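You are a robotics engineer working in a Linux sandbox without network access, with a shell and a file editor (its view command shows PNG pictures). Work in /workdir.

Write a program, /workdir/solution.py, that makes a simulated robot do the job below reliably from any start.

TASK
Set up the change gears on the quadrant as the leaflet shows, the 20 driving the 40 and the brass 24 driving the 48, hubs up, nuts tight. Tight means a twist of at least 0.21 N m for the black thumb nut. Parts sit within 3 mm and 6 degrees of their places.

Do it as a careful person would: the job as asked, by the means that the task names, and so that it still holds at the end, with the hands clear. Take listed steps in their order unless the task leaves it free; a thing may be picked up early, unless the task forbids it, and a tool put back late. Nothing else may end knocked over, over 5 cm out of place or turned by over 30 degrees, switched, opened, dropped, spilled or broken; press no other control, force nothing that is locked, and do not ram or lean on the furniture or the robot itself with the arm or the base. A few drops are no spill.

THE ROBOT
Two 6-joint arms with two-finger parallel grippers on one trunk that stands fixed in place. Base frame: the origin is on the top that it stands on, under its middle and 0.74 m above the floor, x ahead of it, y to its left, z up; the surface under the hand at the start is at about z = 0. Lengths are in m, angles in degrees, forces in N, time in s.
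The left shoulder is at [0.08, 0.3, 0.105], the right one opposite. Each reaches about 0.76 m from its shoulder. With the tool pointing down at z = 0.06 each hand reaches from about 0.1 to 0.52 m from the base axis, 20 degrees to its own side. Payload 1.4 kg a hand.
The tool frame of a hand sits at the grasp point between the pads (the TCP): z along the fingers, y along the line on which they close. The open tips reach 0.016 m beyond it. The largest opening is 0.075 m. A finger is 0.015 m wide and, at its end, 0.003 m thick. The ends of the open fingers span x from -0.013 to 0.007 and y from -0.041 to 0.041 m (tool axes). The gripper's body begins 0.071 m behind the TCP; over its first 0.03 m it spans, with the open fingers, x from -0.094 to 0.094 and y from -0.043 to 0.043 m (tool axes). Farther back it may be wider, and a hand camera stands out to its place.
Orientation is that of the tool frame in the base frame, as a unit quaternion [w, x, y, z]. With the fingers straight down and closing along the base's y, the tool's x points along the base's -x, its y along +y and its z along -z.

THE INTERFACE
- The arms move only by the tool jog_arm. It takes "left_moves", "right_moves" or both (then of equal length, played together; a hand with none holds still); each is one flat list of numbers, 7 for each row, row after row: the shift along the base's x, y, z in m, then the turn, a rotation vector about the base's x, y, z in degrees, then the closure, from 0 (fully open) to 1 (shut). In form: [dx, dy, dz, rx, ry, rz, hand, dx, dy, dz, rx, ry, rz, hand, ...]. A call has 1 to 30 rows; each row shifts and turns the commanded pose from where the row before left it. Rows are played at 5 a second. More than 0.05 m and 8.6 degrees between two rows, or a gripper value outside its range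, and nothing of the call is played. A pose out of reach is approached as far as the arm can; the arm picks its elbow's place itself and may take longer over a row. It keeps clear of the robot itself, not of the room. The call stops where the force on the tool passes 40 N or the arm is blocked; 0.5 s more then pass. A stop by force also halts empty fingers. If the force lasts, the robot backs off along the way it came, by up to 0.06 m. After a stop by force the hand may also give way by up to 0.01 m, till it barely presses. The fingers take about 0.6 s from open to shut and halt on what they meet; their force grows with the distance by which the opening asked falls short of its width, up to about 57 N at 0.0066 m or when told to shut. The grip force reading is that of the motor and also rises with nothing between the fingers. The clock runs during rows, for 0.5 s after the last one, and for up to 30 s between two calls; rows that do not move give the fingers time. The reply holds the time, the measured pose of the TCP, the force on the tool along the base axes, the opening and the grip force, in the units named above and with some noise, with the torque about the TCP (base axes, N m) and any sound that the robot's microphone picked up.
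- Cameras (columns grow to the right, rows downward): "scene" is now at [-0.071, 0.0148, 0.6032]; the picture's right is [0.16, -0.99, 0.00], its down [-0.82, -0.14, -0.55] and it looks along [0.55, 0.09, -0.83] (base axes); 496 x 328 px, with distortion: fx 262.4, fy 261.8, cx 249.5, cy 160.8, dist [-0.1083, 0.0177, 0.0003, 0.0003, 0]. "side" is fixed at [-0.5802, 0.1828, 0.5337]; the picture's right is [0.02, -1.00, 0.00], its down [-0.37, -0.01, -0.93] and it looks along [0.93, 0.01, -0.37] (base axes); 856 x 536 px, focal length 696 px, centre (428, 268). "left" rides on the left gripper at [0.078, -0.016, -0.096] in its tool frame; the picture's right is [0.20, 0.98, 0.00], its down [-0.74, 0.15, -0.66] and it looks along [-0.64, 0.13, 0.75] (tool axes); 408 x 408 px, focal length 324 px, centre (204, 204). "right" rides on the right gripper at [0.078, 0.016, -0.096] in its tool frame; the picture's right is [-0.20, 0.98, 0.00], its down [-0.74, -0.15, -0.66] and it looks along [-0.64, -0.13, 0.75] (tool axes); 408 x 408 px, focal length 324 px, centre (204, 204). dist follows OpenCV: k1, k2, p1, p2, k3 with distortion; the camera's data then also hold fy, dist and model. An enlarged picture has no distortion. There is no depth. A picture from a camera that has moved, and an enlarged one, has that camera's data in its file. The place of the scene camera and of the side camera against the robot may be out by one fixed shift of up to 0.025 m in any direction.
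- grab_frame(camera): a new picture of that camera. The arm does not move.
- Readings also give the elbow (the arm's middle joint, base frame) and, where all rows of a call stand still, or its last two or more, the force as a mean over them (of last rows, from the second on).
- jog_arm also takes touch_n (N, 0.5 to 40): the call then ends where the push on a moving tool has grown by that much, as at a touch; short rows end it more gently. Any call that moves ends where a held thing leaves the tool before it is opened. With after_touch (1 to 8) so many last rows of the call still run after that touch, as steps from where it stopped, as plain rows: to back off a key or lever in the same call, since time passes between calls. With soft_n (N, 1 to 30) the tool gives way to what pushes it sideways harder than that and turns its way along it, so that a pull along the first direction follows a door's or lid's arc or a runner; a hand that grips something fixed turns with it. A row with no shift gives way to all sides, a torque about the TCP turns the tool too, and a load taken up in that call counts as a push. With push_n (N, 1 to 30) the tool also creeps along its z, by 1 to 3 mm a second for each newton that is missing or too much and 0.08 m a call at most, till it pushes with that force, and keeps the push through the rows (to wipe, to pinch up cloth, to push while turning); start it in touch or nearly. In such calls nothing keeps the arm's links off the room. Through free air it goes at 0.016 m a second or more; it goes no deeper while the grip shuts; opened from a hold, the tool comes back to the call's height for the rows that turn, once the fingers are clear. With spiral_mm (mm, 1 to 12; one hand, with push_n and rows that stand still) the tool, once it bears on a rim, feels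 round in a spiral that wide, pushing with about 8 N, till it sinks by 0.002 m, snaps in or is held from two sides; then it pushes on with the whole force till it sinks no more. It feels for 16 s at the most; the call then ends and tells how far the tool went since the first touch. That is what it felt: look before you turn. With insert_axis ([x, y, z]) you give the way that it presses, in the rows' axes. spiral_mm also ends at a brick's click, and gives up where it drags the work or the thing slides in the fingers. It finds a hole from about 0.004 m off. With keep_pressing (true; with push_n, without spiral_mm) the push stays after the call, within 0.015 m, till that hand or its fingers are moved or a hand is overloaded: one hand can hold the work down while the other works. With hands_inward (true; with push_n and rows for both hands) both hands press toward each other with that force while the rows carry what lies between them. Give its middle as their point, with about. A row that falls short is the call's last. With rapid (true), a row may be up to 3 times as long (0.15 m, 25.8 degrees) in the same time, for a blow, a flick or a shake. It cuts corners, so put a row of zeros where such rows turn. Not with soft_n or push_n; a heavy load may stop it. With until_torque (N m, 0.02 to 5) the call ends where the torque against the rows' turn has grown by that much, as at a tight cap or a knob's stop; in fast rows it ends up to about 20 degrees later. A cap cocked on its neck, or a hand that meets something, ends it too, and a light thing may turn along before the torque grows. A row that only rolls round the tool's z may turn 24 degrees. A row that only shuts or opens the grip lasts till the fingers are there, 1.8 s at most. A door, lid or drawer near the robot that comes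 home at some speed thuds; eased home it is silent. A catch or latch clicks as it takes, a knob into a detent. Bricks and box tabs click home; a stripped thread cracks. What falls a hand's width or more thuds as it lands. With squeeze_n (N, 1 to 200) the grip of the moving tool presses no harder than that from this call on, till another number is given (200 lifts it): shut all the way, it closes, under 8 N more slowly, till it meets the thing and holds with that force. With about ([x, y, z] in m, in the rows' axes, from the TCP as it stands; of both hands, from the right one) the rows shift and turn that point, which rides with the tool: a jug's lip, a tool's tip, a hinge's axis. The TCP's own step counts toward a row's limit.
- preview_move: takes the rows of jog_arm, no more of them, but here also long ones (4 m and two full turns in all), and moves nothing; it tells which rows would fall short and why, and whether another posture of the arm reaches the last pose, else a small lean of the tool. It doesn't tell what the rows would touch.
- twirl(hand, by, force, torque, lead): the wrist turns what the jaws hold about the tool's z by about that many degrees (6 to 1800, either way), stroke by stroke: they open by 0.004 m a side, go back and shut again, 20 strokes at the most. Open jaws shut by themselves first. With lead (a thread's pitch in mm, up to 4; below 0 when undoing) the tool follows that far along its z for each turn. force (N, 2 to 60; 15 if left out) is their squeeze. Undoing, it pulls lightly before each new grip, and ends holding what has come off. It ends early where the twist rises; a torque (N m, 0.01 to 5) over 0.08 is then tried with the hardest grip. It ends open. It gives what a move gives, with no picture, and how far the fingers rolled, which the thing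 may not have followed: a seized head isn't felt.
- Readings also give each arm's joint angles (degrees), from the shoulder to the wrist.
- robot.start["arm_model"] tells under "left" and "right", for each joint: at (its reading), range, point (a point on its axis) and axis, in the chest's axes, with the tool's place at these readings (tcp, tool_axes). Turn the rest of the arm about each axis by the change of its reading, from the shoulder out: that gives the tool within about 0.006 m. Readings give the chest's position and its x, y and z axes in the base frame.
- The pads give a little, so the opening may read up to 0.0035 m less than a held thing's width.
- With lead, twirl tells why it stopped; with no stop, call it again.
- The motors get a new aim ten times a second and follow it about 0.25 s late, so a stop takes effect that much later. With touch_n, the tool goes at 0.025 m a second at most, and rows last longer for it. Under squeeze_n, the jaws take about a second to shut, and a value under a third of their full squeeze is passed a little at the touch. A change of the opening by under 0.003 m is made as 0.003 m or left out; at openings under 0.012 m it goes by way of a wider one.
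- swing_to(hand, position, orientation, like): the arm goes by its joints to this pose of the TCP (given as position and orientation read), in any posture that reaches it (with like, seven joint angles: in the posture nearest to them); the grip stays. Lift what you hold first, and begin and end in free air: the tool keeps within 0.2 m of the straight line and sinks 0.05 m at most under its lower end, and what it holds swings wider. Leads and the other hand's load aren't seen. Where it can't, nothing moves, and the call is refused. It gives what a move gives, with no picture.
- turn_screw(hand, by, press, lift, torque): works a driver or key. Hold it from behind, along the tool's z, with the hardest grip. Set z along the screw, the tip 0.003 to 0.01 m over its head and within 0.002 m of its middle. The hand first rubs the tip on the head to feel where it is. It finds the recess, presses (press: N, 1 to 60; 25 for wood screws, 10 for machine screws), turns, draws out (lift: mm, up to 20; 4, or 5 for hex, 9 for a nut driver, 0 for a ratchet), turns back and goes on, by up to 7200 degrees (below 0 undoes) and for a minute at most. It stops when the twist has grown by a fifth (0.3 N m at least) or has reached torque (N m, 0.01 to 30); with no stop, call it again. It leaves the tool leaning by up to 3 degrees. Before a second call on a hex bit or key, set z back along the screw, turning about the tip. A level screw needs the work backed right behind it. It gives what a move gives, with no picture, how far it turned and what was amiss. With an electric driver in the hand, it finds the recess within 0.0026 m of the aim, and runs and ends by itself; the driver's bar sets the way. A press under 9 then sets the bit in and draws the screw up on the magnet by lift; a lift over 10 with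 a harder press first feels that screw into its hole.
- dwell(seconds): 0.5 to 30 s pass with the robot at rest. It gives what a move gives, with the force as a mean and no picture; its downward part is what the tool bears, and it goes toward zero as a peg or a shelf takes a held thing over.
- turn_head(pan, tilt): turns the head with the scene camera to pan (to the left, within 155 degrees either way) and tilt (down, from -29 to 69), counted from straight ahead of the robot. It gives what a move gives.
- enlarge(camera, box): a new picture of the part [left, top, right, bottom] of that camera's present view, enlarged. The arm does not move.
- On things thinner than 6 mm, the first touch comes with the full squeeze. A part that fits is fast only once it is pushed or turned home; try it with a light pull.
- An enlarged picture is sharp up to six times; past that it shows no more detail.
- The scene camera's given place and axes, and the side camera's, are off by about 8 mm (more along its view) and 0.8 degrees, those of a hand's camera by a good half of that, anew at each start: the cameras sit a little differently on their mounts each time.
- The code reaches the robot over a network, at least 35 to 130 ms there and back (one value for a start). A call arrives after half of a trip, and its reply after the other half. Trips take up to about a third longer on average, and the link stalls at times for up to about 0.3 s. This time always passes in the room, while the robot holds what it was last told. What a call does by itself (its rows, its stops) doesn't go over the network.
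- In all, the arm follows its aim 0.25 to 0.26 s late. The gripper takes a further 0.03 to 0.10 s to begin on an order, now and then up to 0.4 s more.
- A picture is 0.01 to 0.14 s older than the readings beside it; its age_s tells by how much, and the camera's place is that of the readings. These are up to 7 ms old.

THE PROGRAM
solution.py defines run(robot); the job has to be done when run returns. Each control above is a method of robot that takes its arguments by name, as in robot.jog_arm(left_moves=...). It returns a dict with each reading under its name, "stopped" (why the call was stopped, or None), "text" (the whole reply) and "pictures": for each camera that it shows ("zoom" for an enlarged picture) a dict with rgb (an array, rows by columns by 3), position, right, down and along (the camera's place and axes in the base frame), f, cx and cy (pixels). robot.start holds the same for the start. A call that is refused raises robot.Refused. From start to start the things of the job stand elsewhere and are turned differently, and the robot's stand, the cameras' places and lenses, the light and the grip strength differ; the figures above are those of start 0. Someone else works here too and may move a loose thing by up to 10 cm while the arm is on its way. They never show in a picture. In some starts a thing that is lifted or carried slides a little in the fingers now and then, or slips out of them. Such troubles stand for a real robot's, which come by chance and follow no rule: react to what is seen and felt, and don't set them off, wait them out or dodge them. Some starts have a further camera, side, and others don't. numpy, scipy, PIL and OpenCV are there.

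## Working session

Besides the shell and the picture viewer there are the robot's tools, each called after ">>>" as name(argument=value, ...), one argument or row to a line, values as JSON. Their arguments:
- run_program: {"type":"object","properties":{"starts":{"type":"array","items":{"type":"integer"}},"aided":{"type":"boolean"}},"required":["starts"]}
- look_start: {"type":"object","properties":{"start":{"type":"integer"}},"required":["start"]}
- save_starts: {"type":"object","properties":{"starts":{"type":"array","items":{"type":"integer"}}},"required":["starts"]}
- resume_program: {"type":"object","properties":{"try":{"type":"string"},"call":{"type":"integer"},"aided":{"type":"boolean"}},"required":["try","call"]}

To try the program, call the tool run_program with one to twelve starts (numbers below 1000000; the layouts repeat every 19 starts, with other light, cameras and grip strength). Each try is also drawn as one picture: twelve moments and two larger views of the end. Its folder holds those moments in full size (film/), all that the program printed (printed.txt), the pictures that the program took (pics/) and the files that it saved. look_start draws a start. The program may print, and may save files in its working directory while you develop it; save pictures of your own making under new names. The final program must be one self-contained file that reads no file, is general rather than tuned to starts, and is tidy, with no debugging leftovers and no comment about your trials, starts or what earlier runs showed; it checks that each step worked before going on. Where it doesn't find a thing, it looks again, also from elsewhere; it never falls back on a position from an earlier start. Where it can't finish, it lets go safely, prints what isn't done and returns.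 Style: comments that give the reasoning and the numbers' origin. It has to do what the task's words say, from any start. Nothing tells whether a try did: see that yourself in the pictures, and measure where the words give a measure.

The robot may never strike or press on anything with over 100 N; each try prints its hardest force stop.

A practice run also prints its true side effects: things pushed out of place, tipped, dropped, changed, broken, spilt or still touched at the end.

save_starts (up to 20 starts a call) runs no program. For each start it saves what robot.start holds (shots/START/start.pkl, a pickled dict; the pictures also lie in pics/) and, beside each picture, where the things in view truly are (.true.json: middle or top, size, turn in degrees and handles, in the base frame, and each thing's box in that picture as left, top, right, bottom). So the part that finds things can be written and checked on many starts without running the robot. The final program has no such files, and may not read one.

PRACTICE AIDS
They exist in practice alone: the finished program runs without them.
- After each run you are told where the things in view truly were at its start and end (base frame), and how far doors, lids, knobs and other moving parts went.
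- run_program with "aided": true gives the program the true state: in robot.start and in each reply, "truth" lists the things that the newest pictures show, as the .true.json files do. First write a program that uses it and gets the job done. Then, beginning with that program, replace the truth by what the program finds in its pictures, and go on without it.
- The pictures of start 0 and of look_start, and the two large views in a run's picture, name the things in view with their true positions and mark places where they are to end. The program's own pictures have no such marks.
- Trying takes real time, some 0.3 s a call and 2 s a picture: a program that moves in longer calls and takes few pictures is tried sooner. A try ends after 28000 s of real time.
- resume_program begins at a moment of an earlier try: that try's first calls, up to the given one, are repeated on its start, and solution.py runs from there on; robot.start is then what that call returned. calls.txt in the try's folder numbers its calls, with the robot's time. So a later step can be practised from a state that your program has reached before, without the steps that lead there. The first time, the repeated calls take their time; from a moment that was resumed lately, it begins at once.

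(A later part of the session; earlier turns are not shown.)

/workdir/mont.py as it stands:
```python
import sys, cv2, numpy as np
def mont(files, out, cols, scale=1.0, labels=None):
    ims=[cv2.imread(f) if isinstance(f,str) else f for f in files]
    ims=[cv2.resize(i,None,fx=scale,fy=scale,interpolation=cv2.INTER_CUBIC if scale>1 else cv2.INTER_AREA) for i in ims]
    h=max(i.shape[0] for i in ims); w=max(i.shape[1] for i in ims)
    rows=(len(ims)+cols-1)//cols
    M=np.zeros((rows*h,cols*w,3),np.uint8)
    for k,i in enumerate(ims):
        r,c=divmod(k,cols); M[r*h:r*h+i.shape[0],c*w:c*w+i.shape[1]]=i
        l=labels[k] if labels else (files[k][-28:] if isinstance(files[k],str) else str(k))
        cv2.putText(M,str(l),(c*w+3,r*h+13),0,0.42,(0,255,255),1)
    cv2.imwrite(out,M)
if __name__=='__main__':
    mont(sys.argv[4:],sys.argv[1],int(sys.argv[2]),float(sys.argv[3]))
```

>>> run_program(
  starts=[0],
  aided=true,
)

```text
start 0: the program ran to its end; ended at 2 s after 10 calls; force stops 0; side effects: none; picture: runs/003_start0/film.png
truly, at the start (base frame, m): keyed bush middle [0.324, 0.422, 0.022], turned -97.0 degrees; gear washer middle [0.242, -0.023, 0.023], turned -142.0 degrees; keyed bush middle [0.4, 0.309, 0.022], turned 38.0 degrees; gear washer middle [0.204, -0.053, 0.023], turned -142.0 degrees; keyed bush middle [0.333, 0.273, 0.022], turned 61.0 degrees; gear washer middle [0.167, -0.083, 0.023], turned -142.0 degrees; twenty tooth gear middle [0.574, 0.445, 0.01], turned 73.0 degrees; forty tooth gear middle [0.496, 0.365, 0.01], turned 119.0 degrees; twenty-four tooth gear middle [0.517, 0.132, 0.01], turned 42.0 degrees; forty-eight tooth gear middle [0.325, -0.085, 0.01], turned -126.0 degrees; red gear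 spacer middle [0.179, -0.182, 0.01], turned -141.0 degrees; red gear spacer middle [0.449, 0.045, 0.01], turned -76.0 degrees; black thumb nut middle [0.287, 0.034, 0.009], turned 21.0 degrees; black thumb nut middle [0.395, -0.002, 0.009], turned -144.0 degrees; black thumb nut middle [0.252, -0.162, 0.009], turned 41.0 degrees; peg strip middle [0.204, -0.053, 0.012], turned -142.0 degrees
truly, at the end (base frame, m): keyed bush middle [0.324, 0.422, 0.022], turned -97.0 degrees; gear washer middle [0.242, -0.023, 0.023], turned -142.0 degrees; keyed bush middle [0.4, 0.309, 0.022], turned 38.0 degrees; gear washer middle [0.204, -0.053, 0.023], turned -142.0 degrees; keyed bush middle [0.333, 0.273, 0.022], turned 61.0 degrees; gear washer middle [0.167, -0.083, 0.023], turned -142.0 degrees; twenty tooth gear middle [0.574, 0.445, 0.01], turned 73.0 degrees; forty tooth gear middle [0.496, 0.365, 0.01], turned 119.0 degrees; twenty-four tooth gear middle [0.517, 0.132, 0.01], turned 42.0 degrees; forty-eight tooth gear middle [0.325, -0.085, 0.01], turned -126.0 degrees; red gear spacer middle [0.179, -0.182, 0.01], turned -141.0 degrees; red gear spacer middle [0.449, 0.045, 0.01], turned -76.0 degrees; black thumb nut middle [0.287, 0.034, 0.009], turned 21.0 degrees; black thumb nut middle [0.395, -0.002, 0.009], turned -144.0 degrees; black thumb nut middle [0.252, -0.162, 0.009], turned 41.0 degrees; peg strip middle [0.204, -0.053, 0.012], turned -142.0 degrees

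taken
z1 zoom {'position': array([-0.5802,  0.1828,  0.5337]), 'right': array([ 0.0161, -0.9999,  0.    ]), 'down': array([-0.3711, -0.006 , -0.9286]), 'along': array([ 0.9284,  0.0149, -0.3712]), 'f': 1776.2, 'cx': 1.8, 'cy': 352.2, 'age_s': 0.107, 'rgb': (536, 856, 3)}
2.55 times; it has an f, cx and cy of its own
z2 zoom {'position': array([-0.5802,  0.1828,  0.5337]), 'right': array([ 0.0161, -0.9999,  0.    ]), 'down': array([-0.3711, -0.006 , -0.9286]), 'along': array([ 0.9284,  0.0149, -0.3712]), 'f': 4144.6, 'cx': -298.6, 'cy': 702.8, 'age_s': 0.097, 'rgb': (536, 856, 3)}
5.96 times; it has an f, cx and cy of its own
z3 zoom {'position': array([-0.5802,  0.1828,  0.5337]), 'right': array([ 0.0161, -0.9999,  0.    ]), 'down': array([-0.3711, -0.006 , -0.9286]), 'along': array([ 0.9284,  0.0149, -0.3712]), 'f': 4144.6, 'cx': -894.1, 'cy': 643.2, 'age_s': 0.086, 'rgb': (536, 856, 3)}
5.96 times; it has an f, cx and cy of its own
z4 zoom {'position': array([-0.5802,  0.1828,  0.5337]), 'right': array([ 0.0161, -0.9999,  0.    ]), 'down': array([-0.3711, -0.006 , -0.9286]), 'along': array([ 0.9284,  0.0149, -0.3712]), 'f': 3552.5, 'cx': -92.7, 'cy': 372.6, 'age_s': 0.1, 'rgb': (536, 856, 3)}
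5.10 times; it has an f, cx and cy of its own
z5 zoom {'position': array([-0.5802,  0.1828,  0.5337]), 'right': array([ 0.0161, -0.9999,  0.    ]), 'down': array([-0.3711, -0.006 , -0.9286]), 'along': array([ 0.9284,  0.0149, -0.3712]), 'f': 3108.4, 'cx': 218.1, 'cy': -53.6, 'age_s': 0.1, 'rgb': (536, 856, 3)}
4.47 times; it has an f, cx and cy of its own
z6 zoom {'position': array([-0.0446, -0.0204,  0.6425]), 'right': array([-0.1738, -0.9848,  0.    ]), 'down': array([-0.5646,  0.0997, -0.8193]), 'along': array([ 0.8068, -0.1424, -0.5733]), 'f': 485.7, 'cx': 227.5, 'cy': 153.9, 'age_s': 0.083, 'rgb': (324, 496, 3)}
1.85 times; it has an f, cx and cy of its own
z7 zoom {'position': array([0.3202, 0.28  , 0.2172]), 'right': array([-0.2025,  0.9793,  0.004 ]), 'down': array([0.7641, 0.1555, 0.626 ]), 'along': array([ 0.6124,  0.1298, -0.7798]), 'f': 1321.0, 'cx': 97.9, 'cy': 587.5, 'age_s': 0.088, 'rgb': (408, 408, 3)}
4.08 times; it has an f, cx and cy of its own
z8 zoom {'position': array([0.3202, 0.28  , 0.2172]), 'right': array([-0.2025,  0.9793,  0.004 ]), 'down': array([0.7641, 0.1555, 0.626 ]), 'along': array([ 0.6124,  0.1298, -0.7798]), 'f': 1200.9, 'cx': -3.7, 'cy': 163.2, 'age_s': 0.081, 'rgb': (408, 408, 3)}
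3.71 times; it has an f, cx and cy of its own
```

```bash
cd /workdir; ls -R runs/003_start0; cat runs/003_start0/calls.txt; head -c 3000 runs/003_start0/printed.txt
```

```text
runs/003_start0:
calls.txt
film
film.png
g_scene.png
pics
printed.txt
solution.py
z1_zoom.png
z2_zoom.png
z3_zoom.png
z4_zoom.png
z5_zoom.png
z6_zoom.png
z7_zoom.png
z8_zoom.png

runs/003_start0/film:
00_0s.png
01_0s.png
02_0s.png
03_1s.png
04_1s.png
05_1s.png
06_1s.png
07_1s.png
08_1s.png
09_2s.png
10_2s.png
11_2s.png

runs/003_start0/pics:
000_left.json
000_left.png
000_right.json
000_right.png
000_scene.json
000_scene.png
000_side.json
000_side.png
002_scene.json
002_scene.png
003_zoom.json
003_zoom.png
004_zoom.json
004_zoom.png
005_zoom.json
005_zoom.png
006_zoom.json
006_zoom.png
007_zoom.json
007_zoom.png
008_zoom.json
008_zoom.png
009_zoom.json
009_zoom.png
010_zoom.json
010_zoom.png
1 1.3 s turn_head
2 1.4 s grab_frame
3 1.4 s enlarge
4 1.5 s enlarge
5 1.6 s enlarge
6 1.7 s enlarge
7 1.8 s enlarge
8 1.9 s enlarge
9 1.9 s enlarge
10 2.0 s enlarge
dict_keys(['stopped', 'text', 'time_s', 'left_position', 'left_orientation', 'left_ft_force', 'left_wrist_torque', 'left_opening', 'left_finger_force', 'left_joint angles', 'left_elbow', 'right_position', 'right_orientation', 'right_ft_force', 'right_wrist_torque', 'right_opening', 'right_finger_force', 'right_joint angles', 'right_elbow', 'chest position', 'chest axes', 'head pan, tilt', 'truth', 'pictures', 'arm_model'])
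[{'name': 'keyed bush', 'centre': [0.324, 0.422, 0.022], 'size': [0.026, 0.026, 0.044], 'yaw': -97.0, 'tilt': 0, 'foot_top_z': [0.0, 0.044]}, {'name': 'gear washer', 'centre': [0.242, -0.023, 0.023], 'size': [0.028, 0.028, 0.005], 'yaw': -142.0, 'tilt': 0, 'foot_top_z': [0.02, 0.025]}, {'name': 'keyed bush', 'centre': [0.4, 0.309, 0.022], 'size': [0.026, 0.026, 0.044], 'yaw': 38.0, 'tilt': 0, 'foot_top_z': [0.0, 0.044]}, {'name': 'gear washer', 'centre': [0.204, -0.053, 0.023], 'size': [0.028, 0.028, 0.005], 'yaw': -142.0, 'tilt': 0, 'foot_top_z': [0.02, 0.025]}, {'name': 'keyed bush', 'centre': [0.333, 0.273, 0.022], 'size': [0.026, 0.026, 0.044], 'yaw': 61.0, 'tilt': 0, 'foot_top_z': [0.0, 0.044]}, {'name': 'gear washer', 'centre': [0.167, -0.083, 0.023], 'size': [0.028, 0.028, 0.005], 'yaw': -142.0, 'tilt': 0, 'foot_top_z': [0.02, 0.025]}, {'name': 'twenty tooth gear', 'centre': [0.574, 0.445, 0.01], 'size': [0.044, 0.044, 0.02], 'yaw': 73.0, 'tilt': 0, 'foot_top_z': [0.0, 0.02]}, {'name': 'forty tooth gear', 'centre': [0.496, 0.365, 0.01], 'size': [0.084, 0.084, 0.02], 'yaw': 119.0, 'tilt': 0, 'foot_top_z': [0.0, 0.02]}, {'name': 'twenty-four tooth gear', 'centre': [0.517, 0.132, 0.01], 'size': [0.052, 0.052, 0.02], 'yaw': 42.0, 'tilt': 0, 'foot_top_z': [0.0, 0.02]}, {'name': 'forty-eight tooth gear', 'centre': [0.325, -0.085, 0.01], 'size': [0.1, 0.1, 0.02], 'yaw': -126.0, 'tilt': 0, 'foot_top_z': [0.0, 0.02]}, {'name': 'red gear spacer', 'centre': [0.179, -0.182, 0.01], 'size': [0.032, 0.032, 0.02], 'yaw': -141.0, 'tilt': 0, 'foot_top_z': [0.0, 0.02]}, {'name': 'red gear spacer', 'centre': [0.449, 0.045, 0.01], 'size': [0.032, 0.032, 0.02], 'yaw': -76.0, 'tilt': 0, 'foot_top_z': [0.0, 0.02]}, {'name': 'black thumb nut', 'centre': [0.287, 0.034, 0.009], 'size': [0.028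, 0.028, 0.018], 'yaw': 21.0, 'tilt': 0, 'foot_top_z': [0.0, 0.018]}, {'name': 'black thumb nut', 'centre': [0.395, -0.002, 0.009], 'size': [0.028, 0.028, 0.018], 'yaw': -144.0, 'tilt': 0, 'foot_top_z': [0.0, 0.018]}, {'name': 'black thumb nut', 'centre': [0.252, -0.162, 0.009], 'size': [0.028, 0.028, 0.018], 'yaw': 41.0, 'tilt': 0, 'foot_top_z': [0.0, 0.018]}, {'name': 'peg strip', 'centre': [0.204, -0.053, 0.012], 'size': [0.14, 0.044, 0.024], 'yaw': -142.0, 'tilt': 0, 'foot_top_z': [0.0, 0.024]}]
time_s: 1.3
left_position: [0.3938, 0.2969, 0.1172]
left_orientation: [-0.019, 0.0, 1.0, -0.002]
left_ft_force: [0.3, 0.1, -0.4]
left_wrist_torque: [0.01, 0.03, 0.01]
left_opening: 0.0749
left_finger_force: 0.1
left_joint angles: [0.4, 25.9, 0.0, 74.9, 81.4, 89.8, 
```

View /workdir/runs/003_start0/film.png

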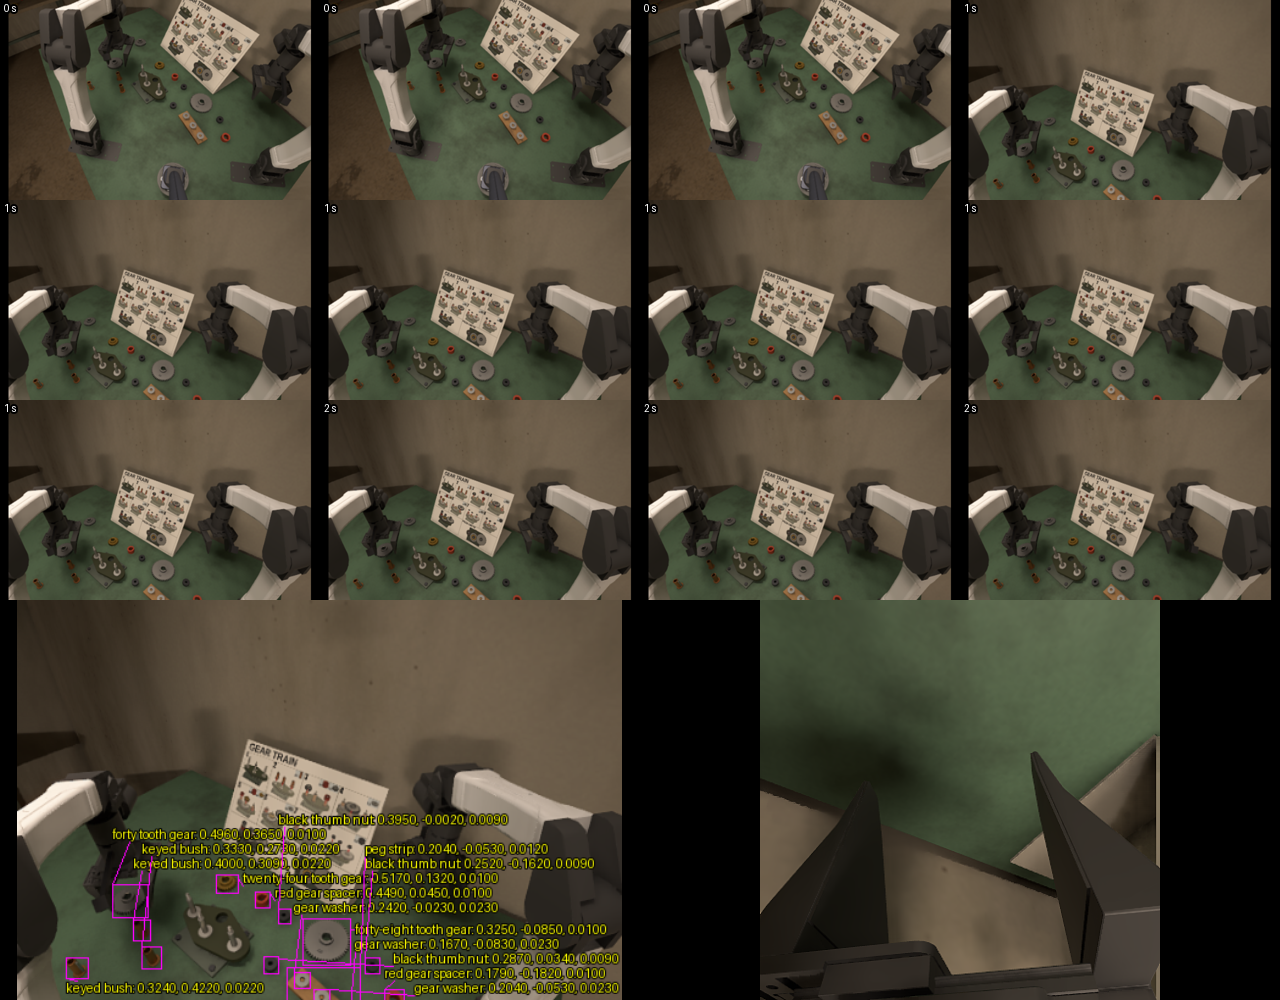

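```bash
cd /workdir; python3 mont.py my/m1.png 2 1 runs/003_start0/z{1,2,3,4}_zoom.png;  python3 mont.py my/m2.png 2 1 runs/003_start0/z{5,6,7,8}_zoom.png
```

```text
(no output)
```

View /workdir/my/m1.png

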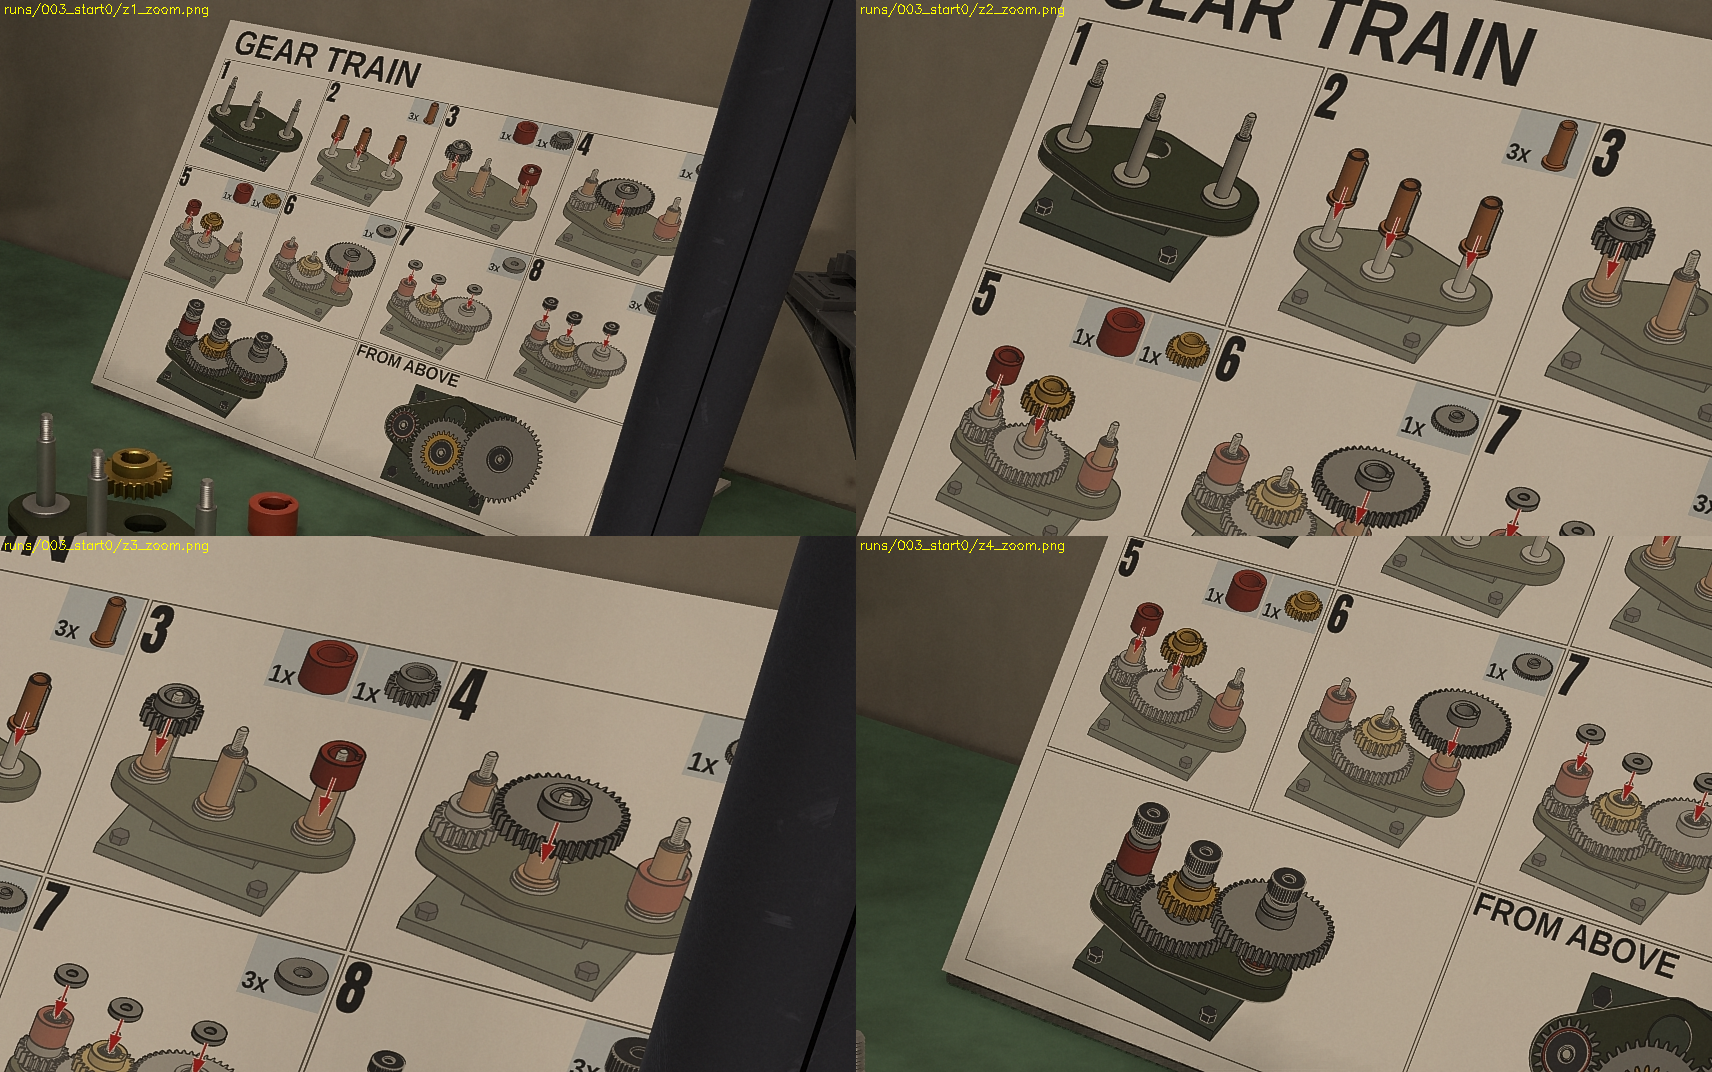

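View /workdir/my/m2.png

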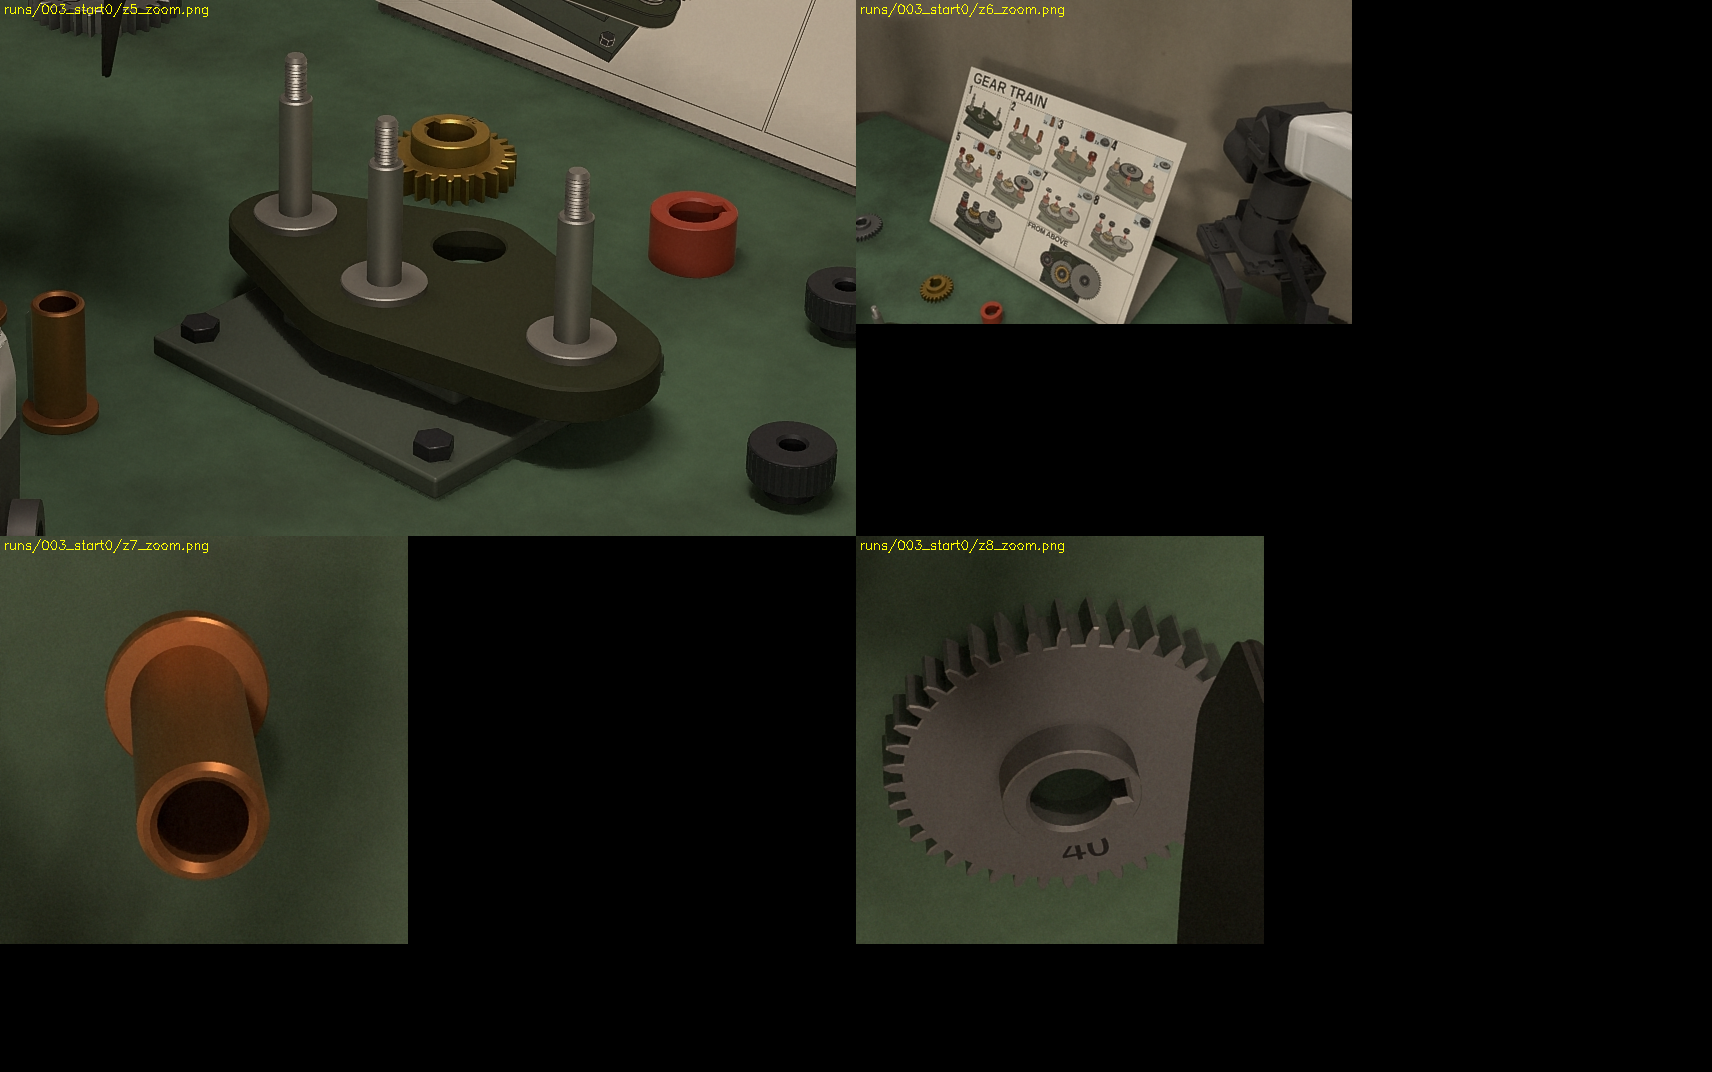

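```bash
cd /workdir
cat > solution.py <<'EOF'
import numpy as np, cv2, pickle, time
from scipy.spatial.transform import Rotation as Rot
def run(robot):
    log=[]
    def jog(rows,tag='',**k):
        t=time.time()
        r=robot.jog_arm(left_moves=[float(v) for row in rows for v in row],**k)
        log.append((tag,rows,{a:b for a,b in r.items() if a!='pictures'}))
        print(tag,np.round(np.sum(rows,0)[:6],4),r['time_s'],r['left_position'],r['left_orientation'],r['left_joint angles'],r['left_ft_force'],r['stopped'],list(r['pictures']),round(time.time()-t,2))
        return r
    r=jog([[0,0,0,0,0,0,0]]); print(r['text'])
    jog([[0,0,0.02,0,0,0,0]]*2)
    for ax in range(3):
        for s,n in ((1,8),(-1,12),(1,8)):
            for i in range(n):
                row=[0]*7; row[ax]=0.001*s
                jog([row],f'ax{ax}')
    for ax in (3,4,5):
        for s,n in ((1,5),(-1,8)):
            for i in range(n):
                row=[0]*7; row[ax]=0.5*s
                jog([row],f'ax{ax}')
    for i in range(3): jog([[0]*7]*5,'still')
    r=robot.dwell(seconds=5); print(r['text'])
    r=robot.preview_move(left_moves=[0.3,0,-0.1,0,0,0,0]); print(r)
    r=robot.preview_move(left_moves=[0.03,0,0,0,0,0,0]); print(r)
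    pickle.dump(log,open('log.pkl','wb'))
EOF
```

```text
(no output)
```

>>> run_program(
  starts=[0],
)

```text
start 0: the program ran to its end; ended at 106 s after 131 calls; force stops 0; side effects: none; picture: runs/004_start0/film.png
truly, at the start (base frame, m): keyed bush middle [0.324, 0.422, 0.022], turned -97.0 degrees; gear washer middle [0.242, -0.023, 0.023], turned -142.0 degrees; keyed bush middle [0.4, 0.309, 0.022], turned 38.0 degrees; gear washer middle [0.204, -0.053, 0.023], turned -142.0 degrees; keyed bush middle [0.333, 0.273, 0.022], turned 61.0 degrees; gear washer middle [0.167, -0.083, 0.023], turned -142.0 degrees; twenty tooth gear middle [0.574, 0.445, 0.01], turned 73.0 degrees; forty tooth gear middle [0.496, 0.365, 0.01], turned 119.0 degrees; twenty-four tooth gear middle [0.517, 0.132, 0.01], turned 42.0 degrees; forty-eight tooth gear middle [0.325, -0.085, 0.01], turned -126.0 degrees; red gear spacer middle [0.179, -0.182, 0.01], turned -141.0 degrees; red gear spacer middle [0.449, 0.045, 0.01], turned -76.0 degrees; black thumb nut middle [0.287, 0.034, 0.009], turned 21.0 degrees; black thumb nut middle [0.395, -0.002, 0.009], turned -144.0 degrees; black thumb nut middle [0.252, -0.162, 0.009], turned 41.0 degrees; peg strip middle [0.204, -0.053, 0.012], turned -142.0 degrees
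truly, at the end (base frame, m): keyed bush middle [0.324, 0.422, 0.022], turned -97.0 degrees; gear washer middle [0.242, -0.023, 0.023], turned -142.0 degrees; keyed bush middle [0.4, 0.309, 0.022], turned 38.0 degrees; gear washer middle [0.204, -0.053, 0.023], turned -142.0 degrees; keyed bush middle [0.333, 0.273, 0.022], turned 61.0 degrees; gear washer middle [0.167, -0.083, 0.023], turned -142.0 degrees; twenty tooth gear middle [0.574, 0.445, 0.01], turned 73.0 degrees; forty tooth gear middle [0.496, 0.365, 0.01], turned 119.0 degrees; twenty-four tooth gear middle [0.517, 0.132, 0.01], turned 42.0 degrees; forty-eight tooth gear middle [0.325, -0.085, 0.01], turned -126.0 degrees; red gear spacer middle [0.179, -0.182, 0.01], turned -141.0 degrees; red gear spacer middle [0.449, 0.045, 0.01], turned -76.0 degrees; black thumb nut middle [0.287, 0.034, 0.009], turned 21.0 degrees; black thumb nut middle [0.395, -0.002, 0.009], turned -144.0 degrees; black thumb nut middle [0.252, -0.162, 0.009], turned 41.0 degrees; peg strip middle [0.204, -0.053, 0.012], turned -142.0 degrees
0, -0.014] [-0.8, 23.0, 0.0, 72.7, 82.9, 88.4, 0.0] [-1.1, -0.5, -0.3] None [] 0.28
ax5 [ 0.   0.   0.   0.   0.  -0.5] 93.5 [0.3949, 0.3007, 0.1424] [0.013, -0.002, 1.0, -0.014] [-0.8, 22.9, 0.0, 72.7, 82.9, 88.4, -0.6] [0.9, -0.6, 0.1] None [] 0.31
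ax5 [ 0.   0.   0.   0.   0.  -0.5] 94.3 [0.3948, 0.301, 0.1425] [0.013, 0.003, 1.0, -0.014] [-0.8, 22.9, 0.0, 72.7, 82.9, 88.4, -1.1] [0.8, 0.0, 0.1] None [] 0.39
ax5 [ 0.   0.   0.   0.   0.  -0.5] 95.0 [0.3947, 0.3007, 0.1422] [0.012, 0.006, 1.0, -0.014] [-0.7, 23.0, 0.0, 72.8, 82.9, 88.4, -1.4] [-1.7, -1.0, -0.5] None [] 0.38
ax5 [ 0.   0.   0.   0.   0.  -0.5] 95.9 [0.3946, 0.3005, 0.1422] [0.012, 0.01, 1.0, -0.014] [-0.7, 23.0, 0.0, 72.8, 82.9, 88.4, -1.7] [-4.8, 1.1, -1.1] None [] 0.35
still [0 0 0 0 0 0] 97.5 [0.3945, 0.3008, 0.1426] [0.012, 0.01, 1.0, -0.014] [-0.7, 23.0, 0.0, 72.7, 83.0, 88.4, -1.8] [-0.3, 0.2, 0.3] None [] 0.56
still [0 0 0 0 0 0] 99.0 [0.3945, 0.3008, 0.1426] [0.012, 0.01, 1.0, -0.014] [-0.7, 23.0, 0.0, 72.7, 83.0, 88.4, -1.8] [0.7, -0.3, -0.1] None [] 0.79
still [0 0 0 0 0 0] 100.6 [0.3945, 0.3008, 0.1426] [0.012, 0.01, 1.0, -0.014] [-0.7, 23.0, 0.0, 72.7, 83.0, 88.4, -1.8] [0.5, -0.5, -0.1] None [] 0.56
time_s: 106.2
left_position: [0.3945, 0.3007, 0.1426]
left_orientation: [0.012, 0.01, 1.0, -0.014]
left_ft_force: [-0.4, 0.4, 0.3]
left_mean force: [-0.31, 0.1, -0.14]
left_wrist_torque: [-0.03, 0.04, 0.04]
left_opening: 0.0749
left_finger_force: 0.2
left_joint angles: [-0.7, 23.0, 0.0, 72.7, 83.0, 88.4, -1.8]
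left_elbow: [0.183, 0.3009, 0.3481]
right_position: [0.3054, -0.2966, 0.1246]
right_orientation: [-0.014, 0.0, 1.0, 0.003]
right_ft_force: [0.2, 0.3, -0.4]
right_mean force: [0.0, -0.02, 0.0]
right_wrist_torque: [0.02, 0.01, 0.0]
right_opening: 0.0749
right_finger_force: 0.2
right_joint angles: [0.5, 5.2, 0.0, 99.5, 76.9, 89.7, 0.4]
right_elbow: [0.1041, -0.3, 0.3679]
chest position: [-0.0001, 0.0001, 0.1051]
chest axes: [[1.0, 0.0, 0.0], [0.0, 1.0, 0.0], [0.0, 0.0, 1.0]]
head pan, tilt: [9.5, 56.4]
{'stopped': None, 'text': 'left hand would fall short: row 1 (row 1: joint 4 at its end (1 is at the shoulder); short by 0.238 m and 0.0 degrees; no clear posture reaches the last pose from here)', 'left hand would fall short': 'row 1 (row 1: joint 4 at its end (1 is at the shoulder); short by 0.238 m and 0.0 degrees; no clear posture reaches the last pose from here)', 'pictures': {}}
{'stopped': None, 'text': 'every row is in reach', 'every row is in reach': '', 'pictures': {}}
```

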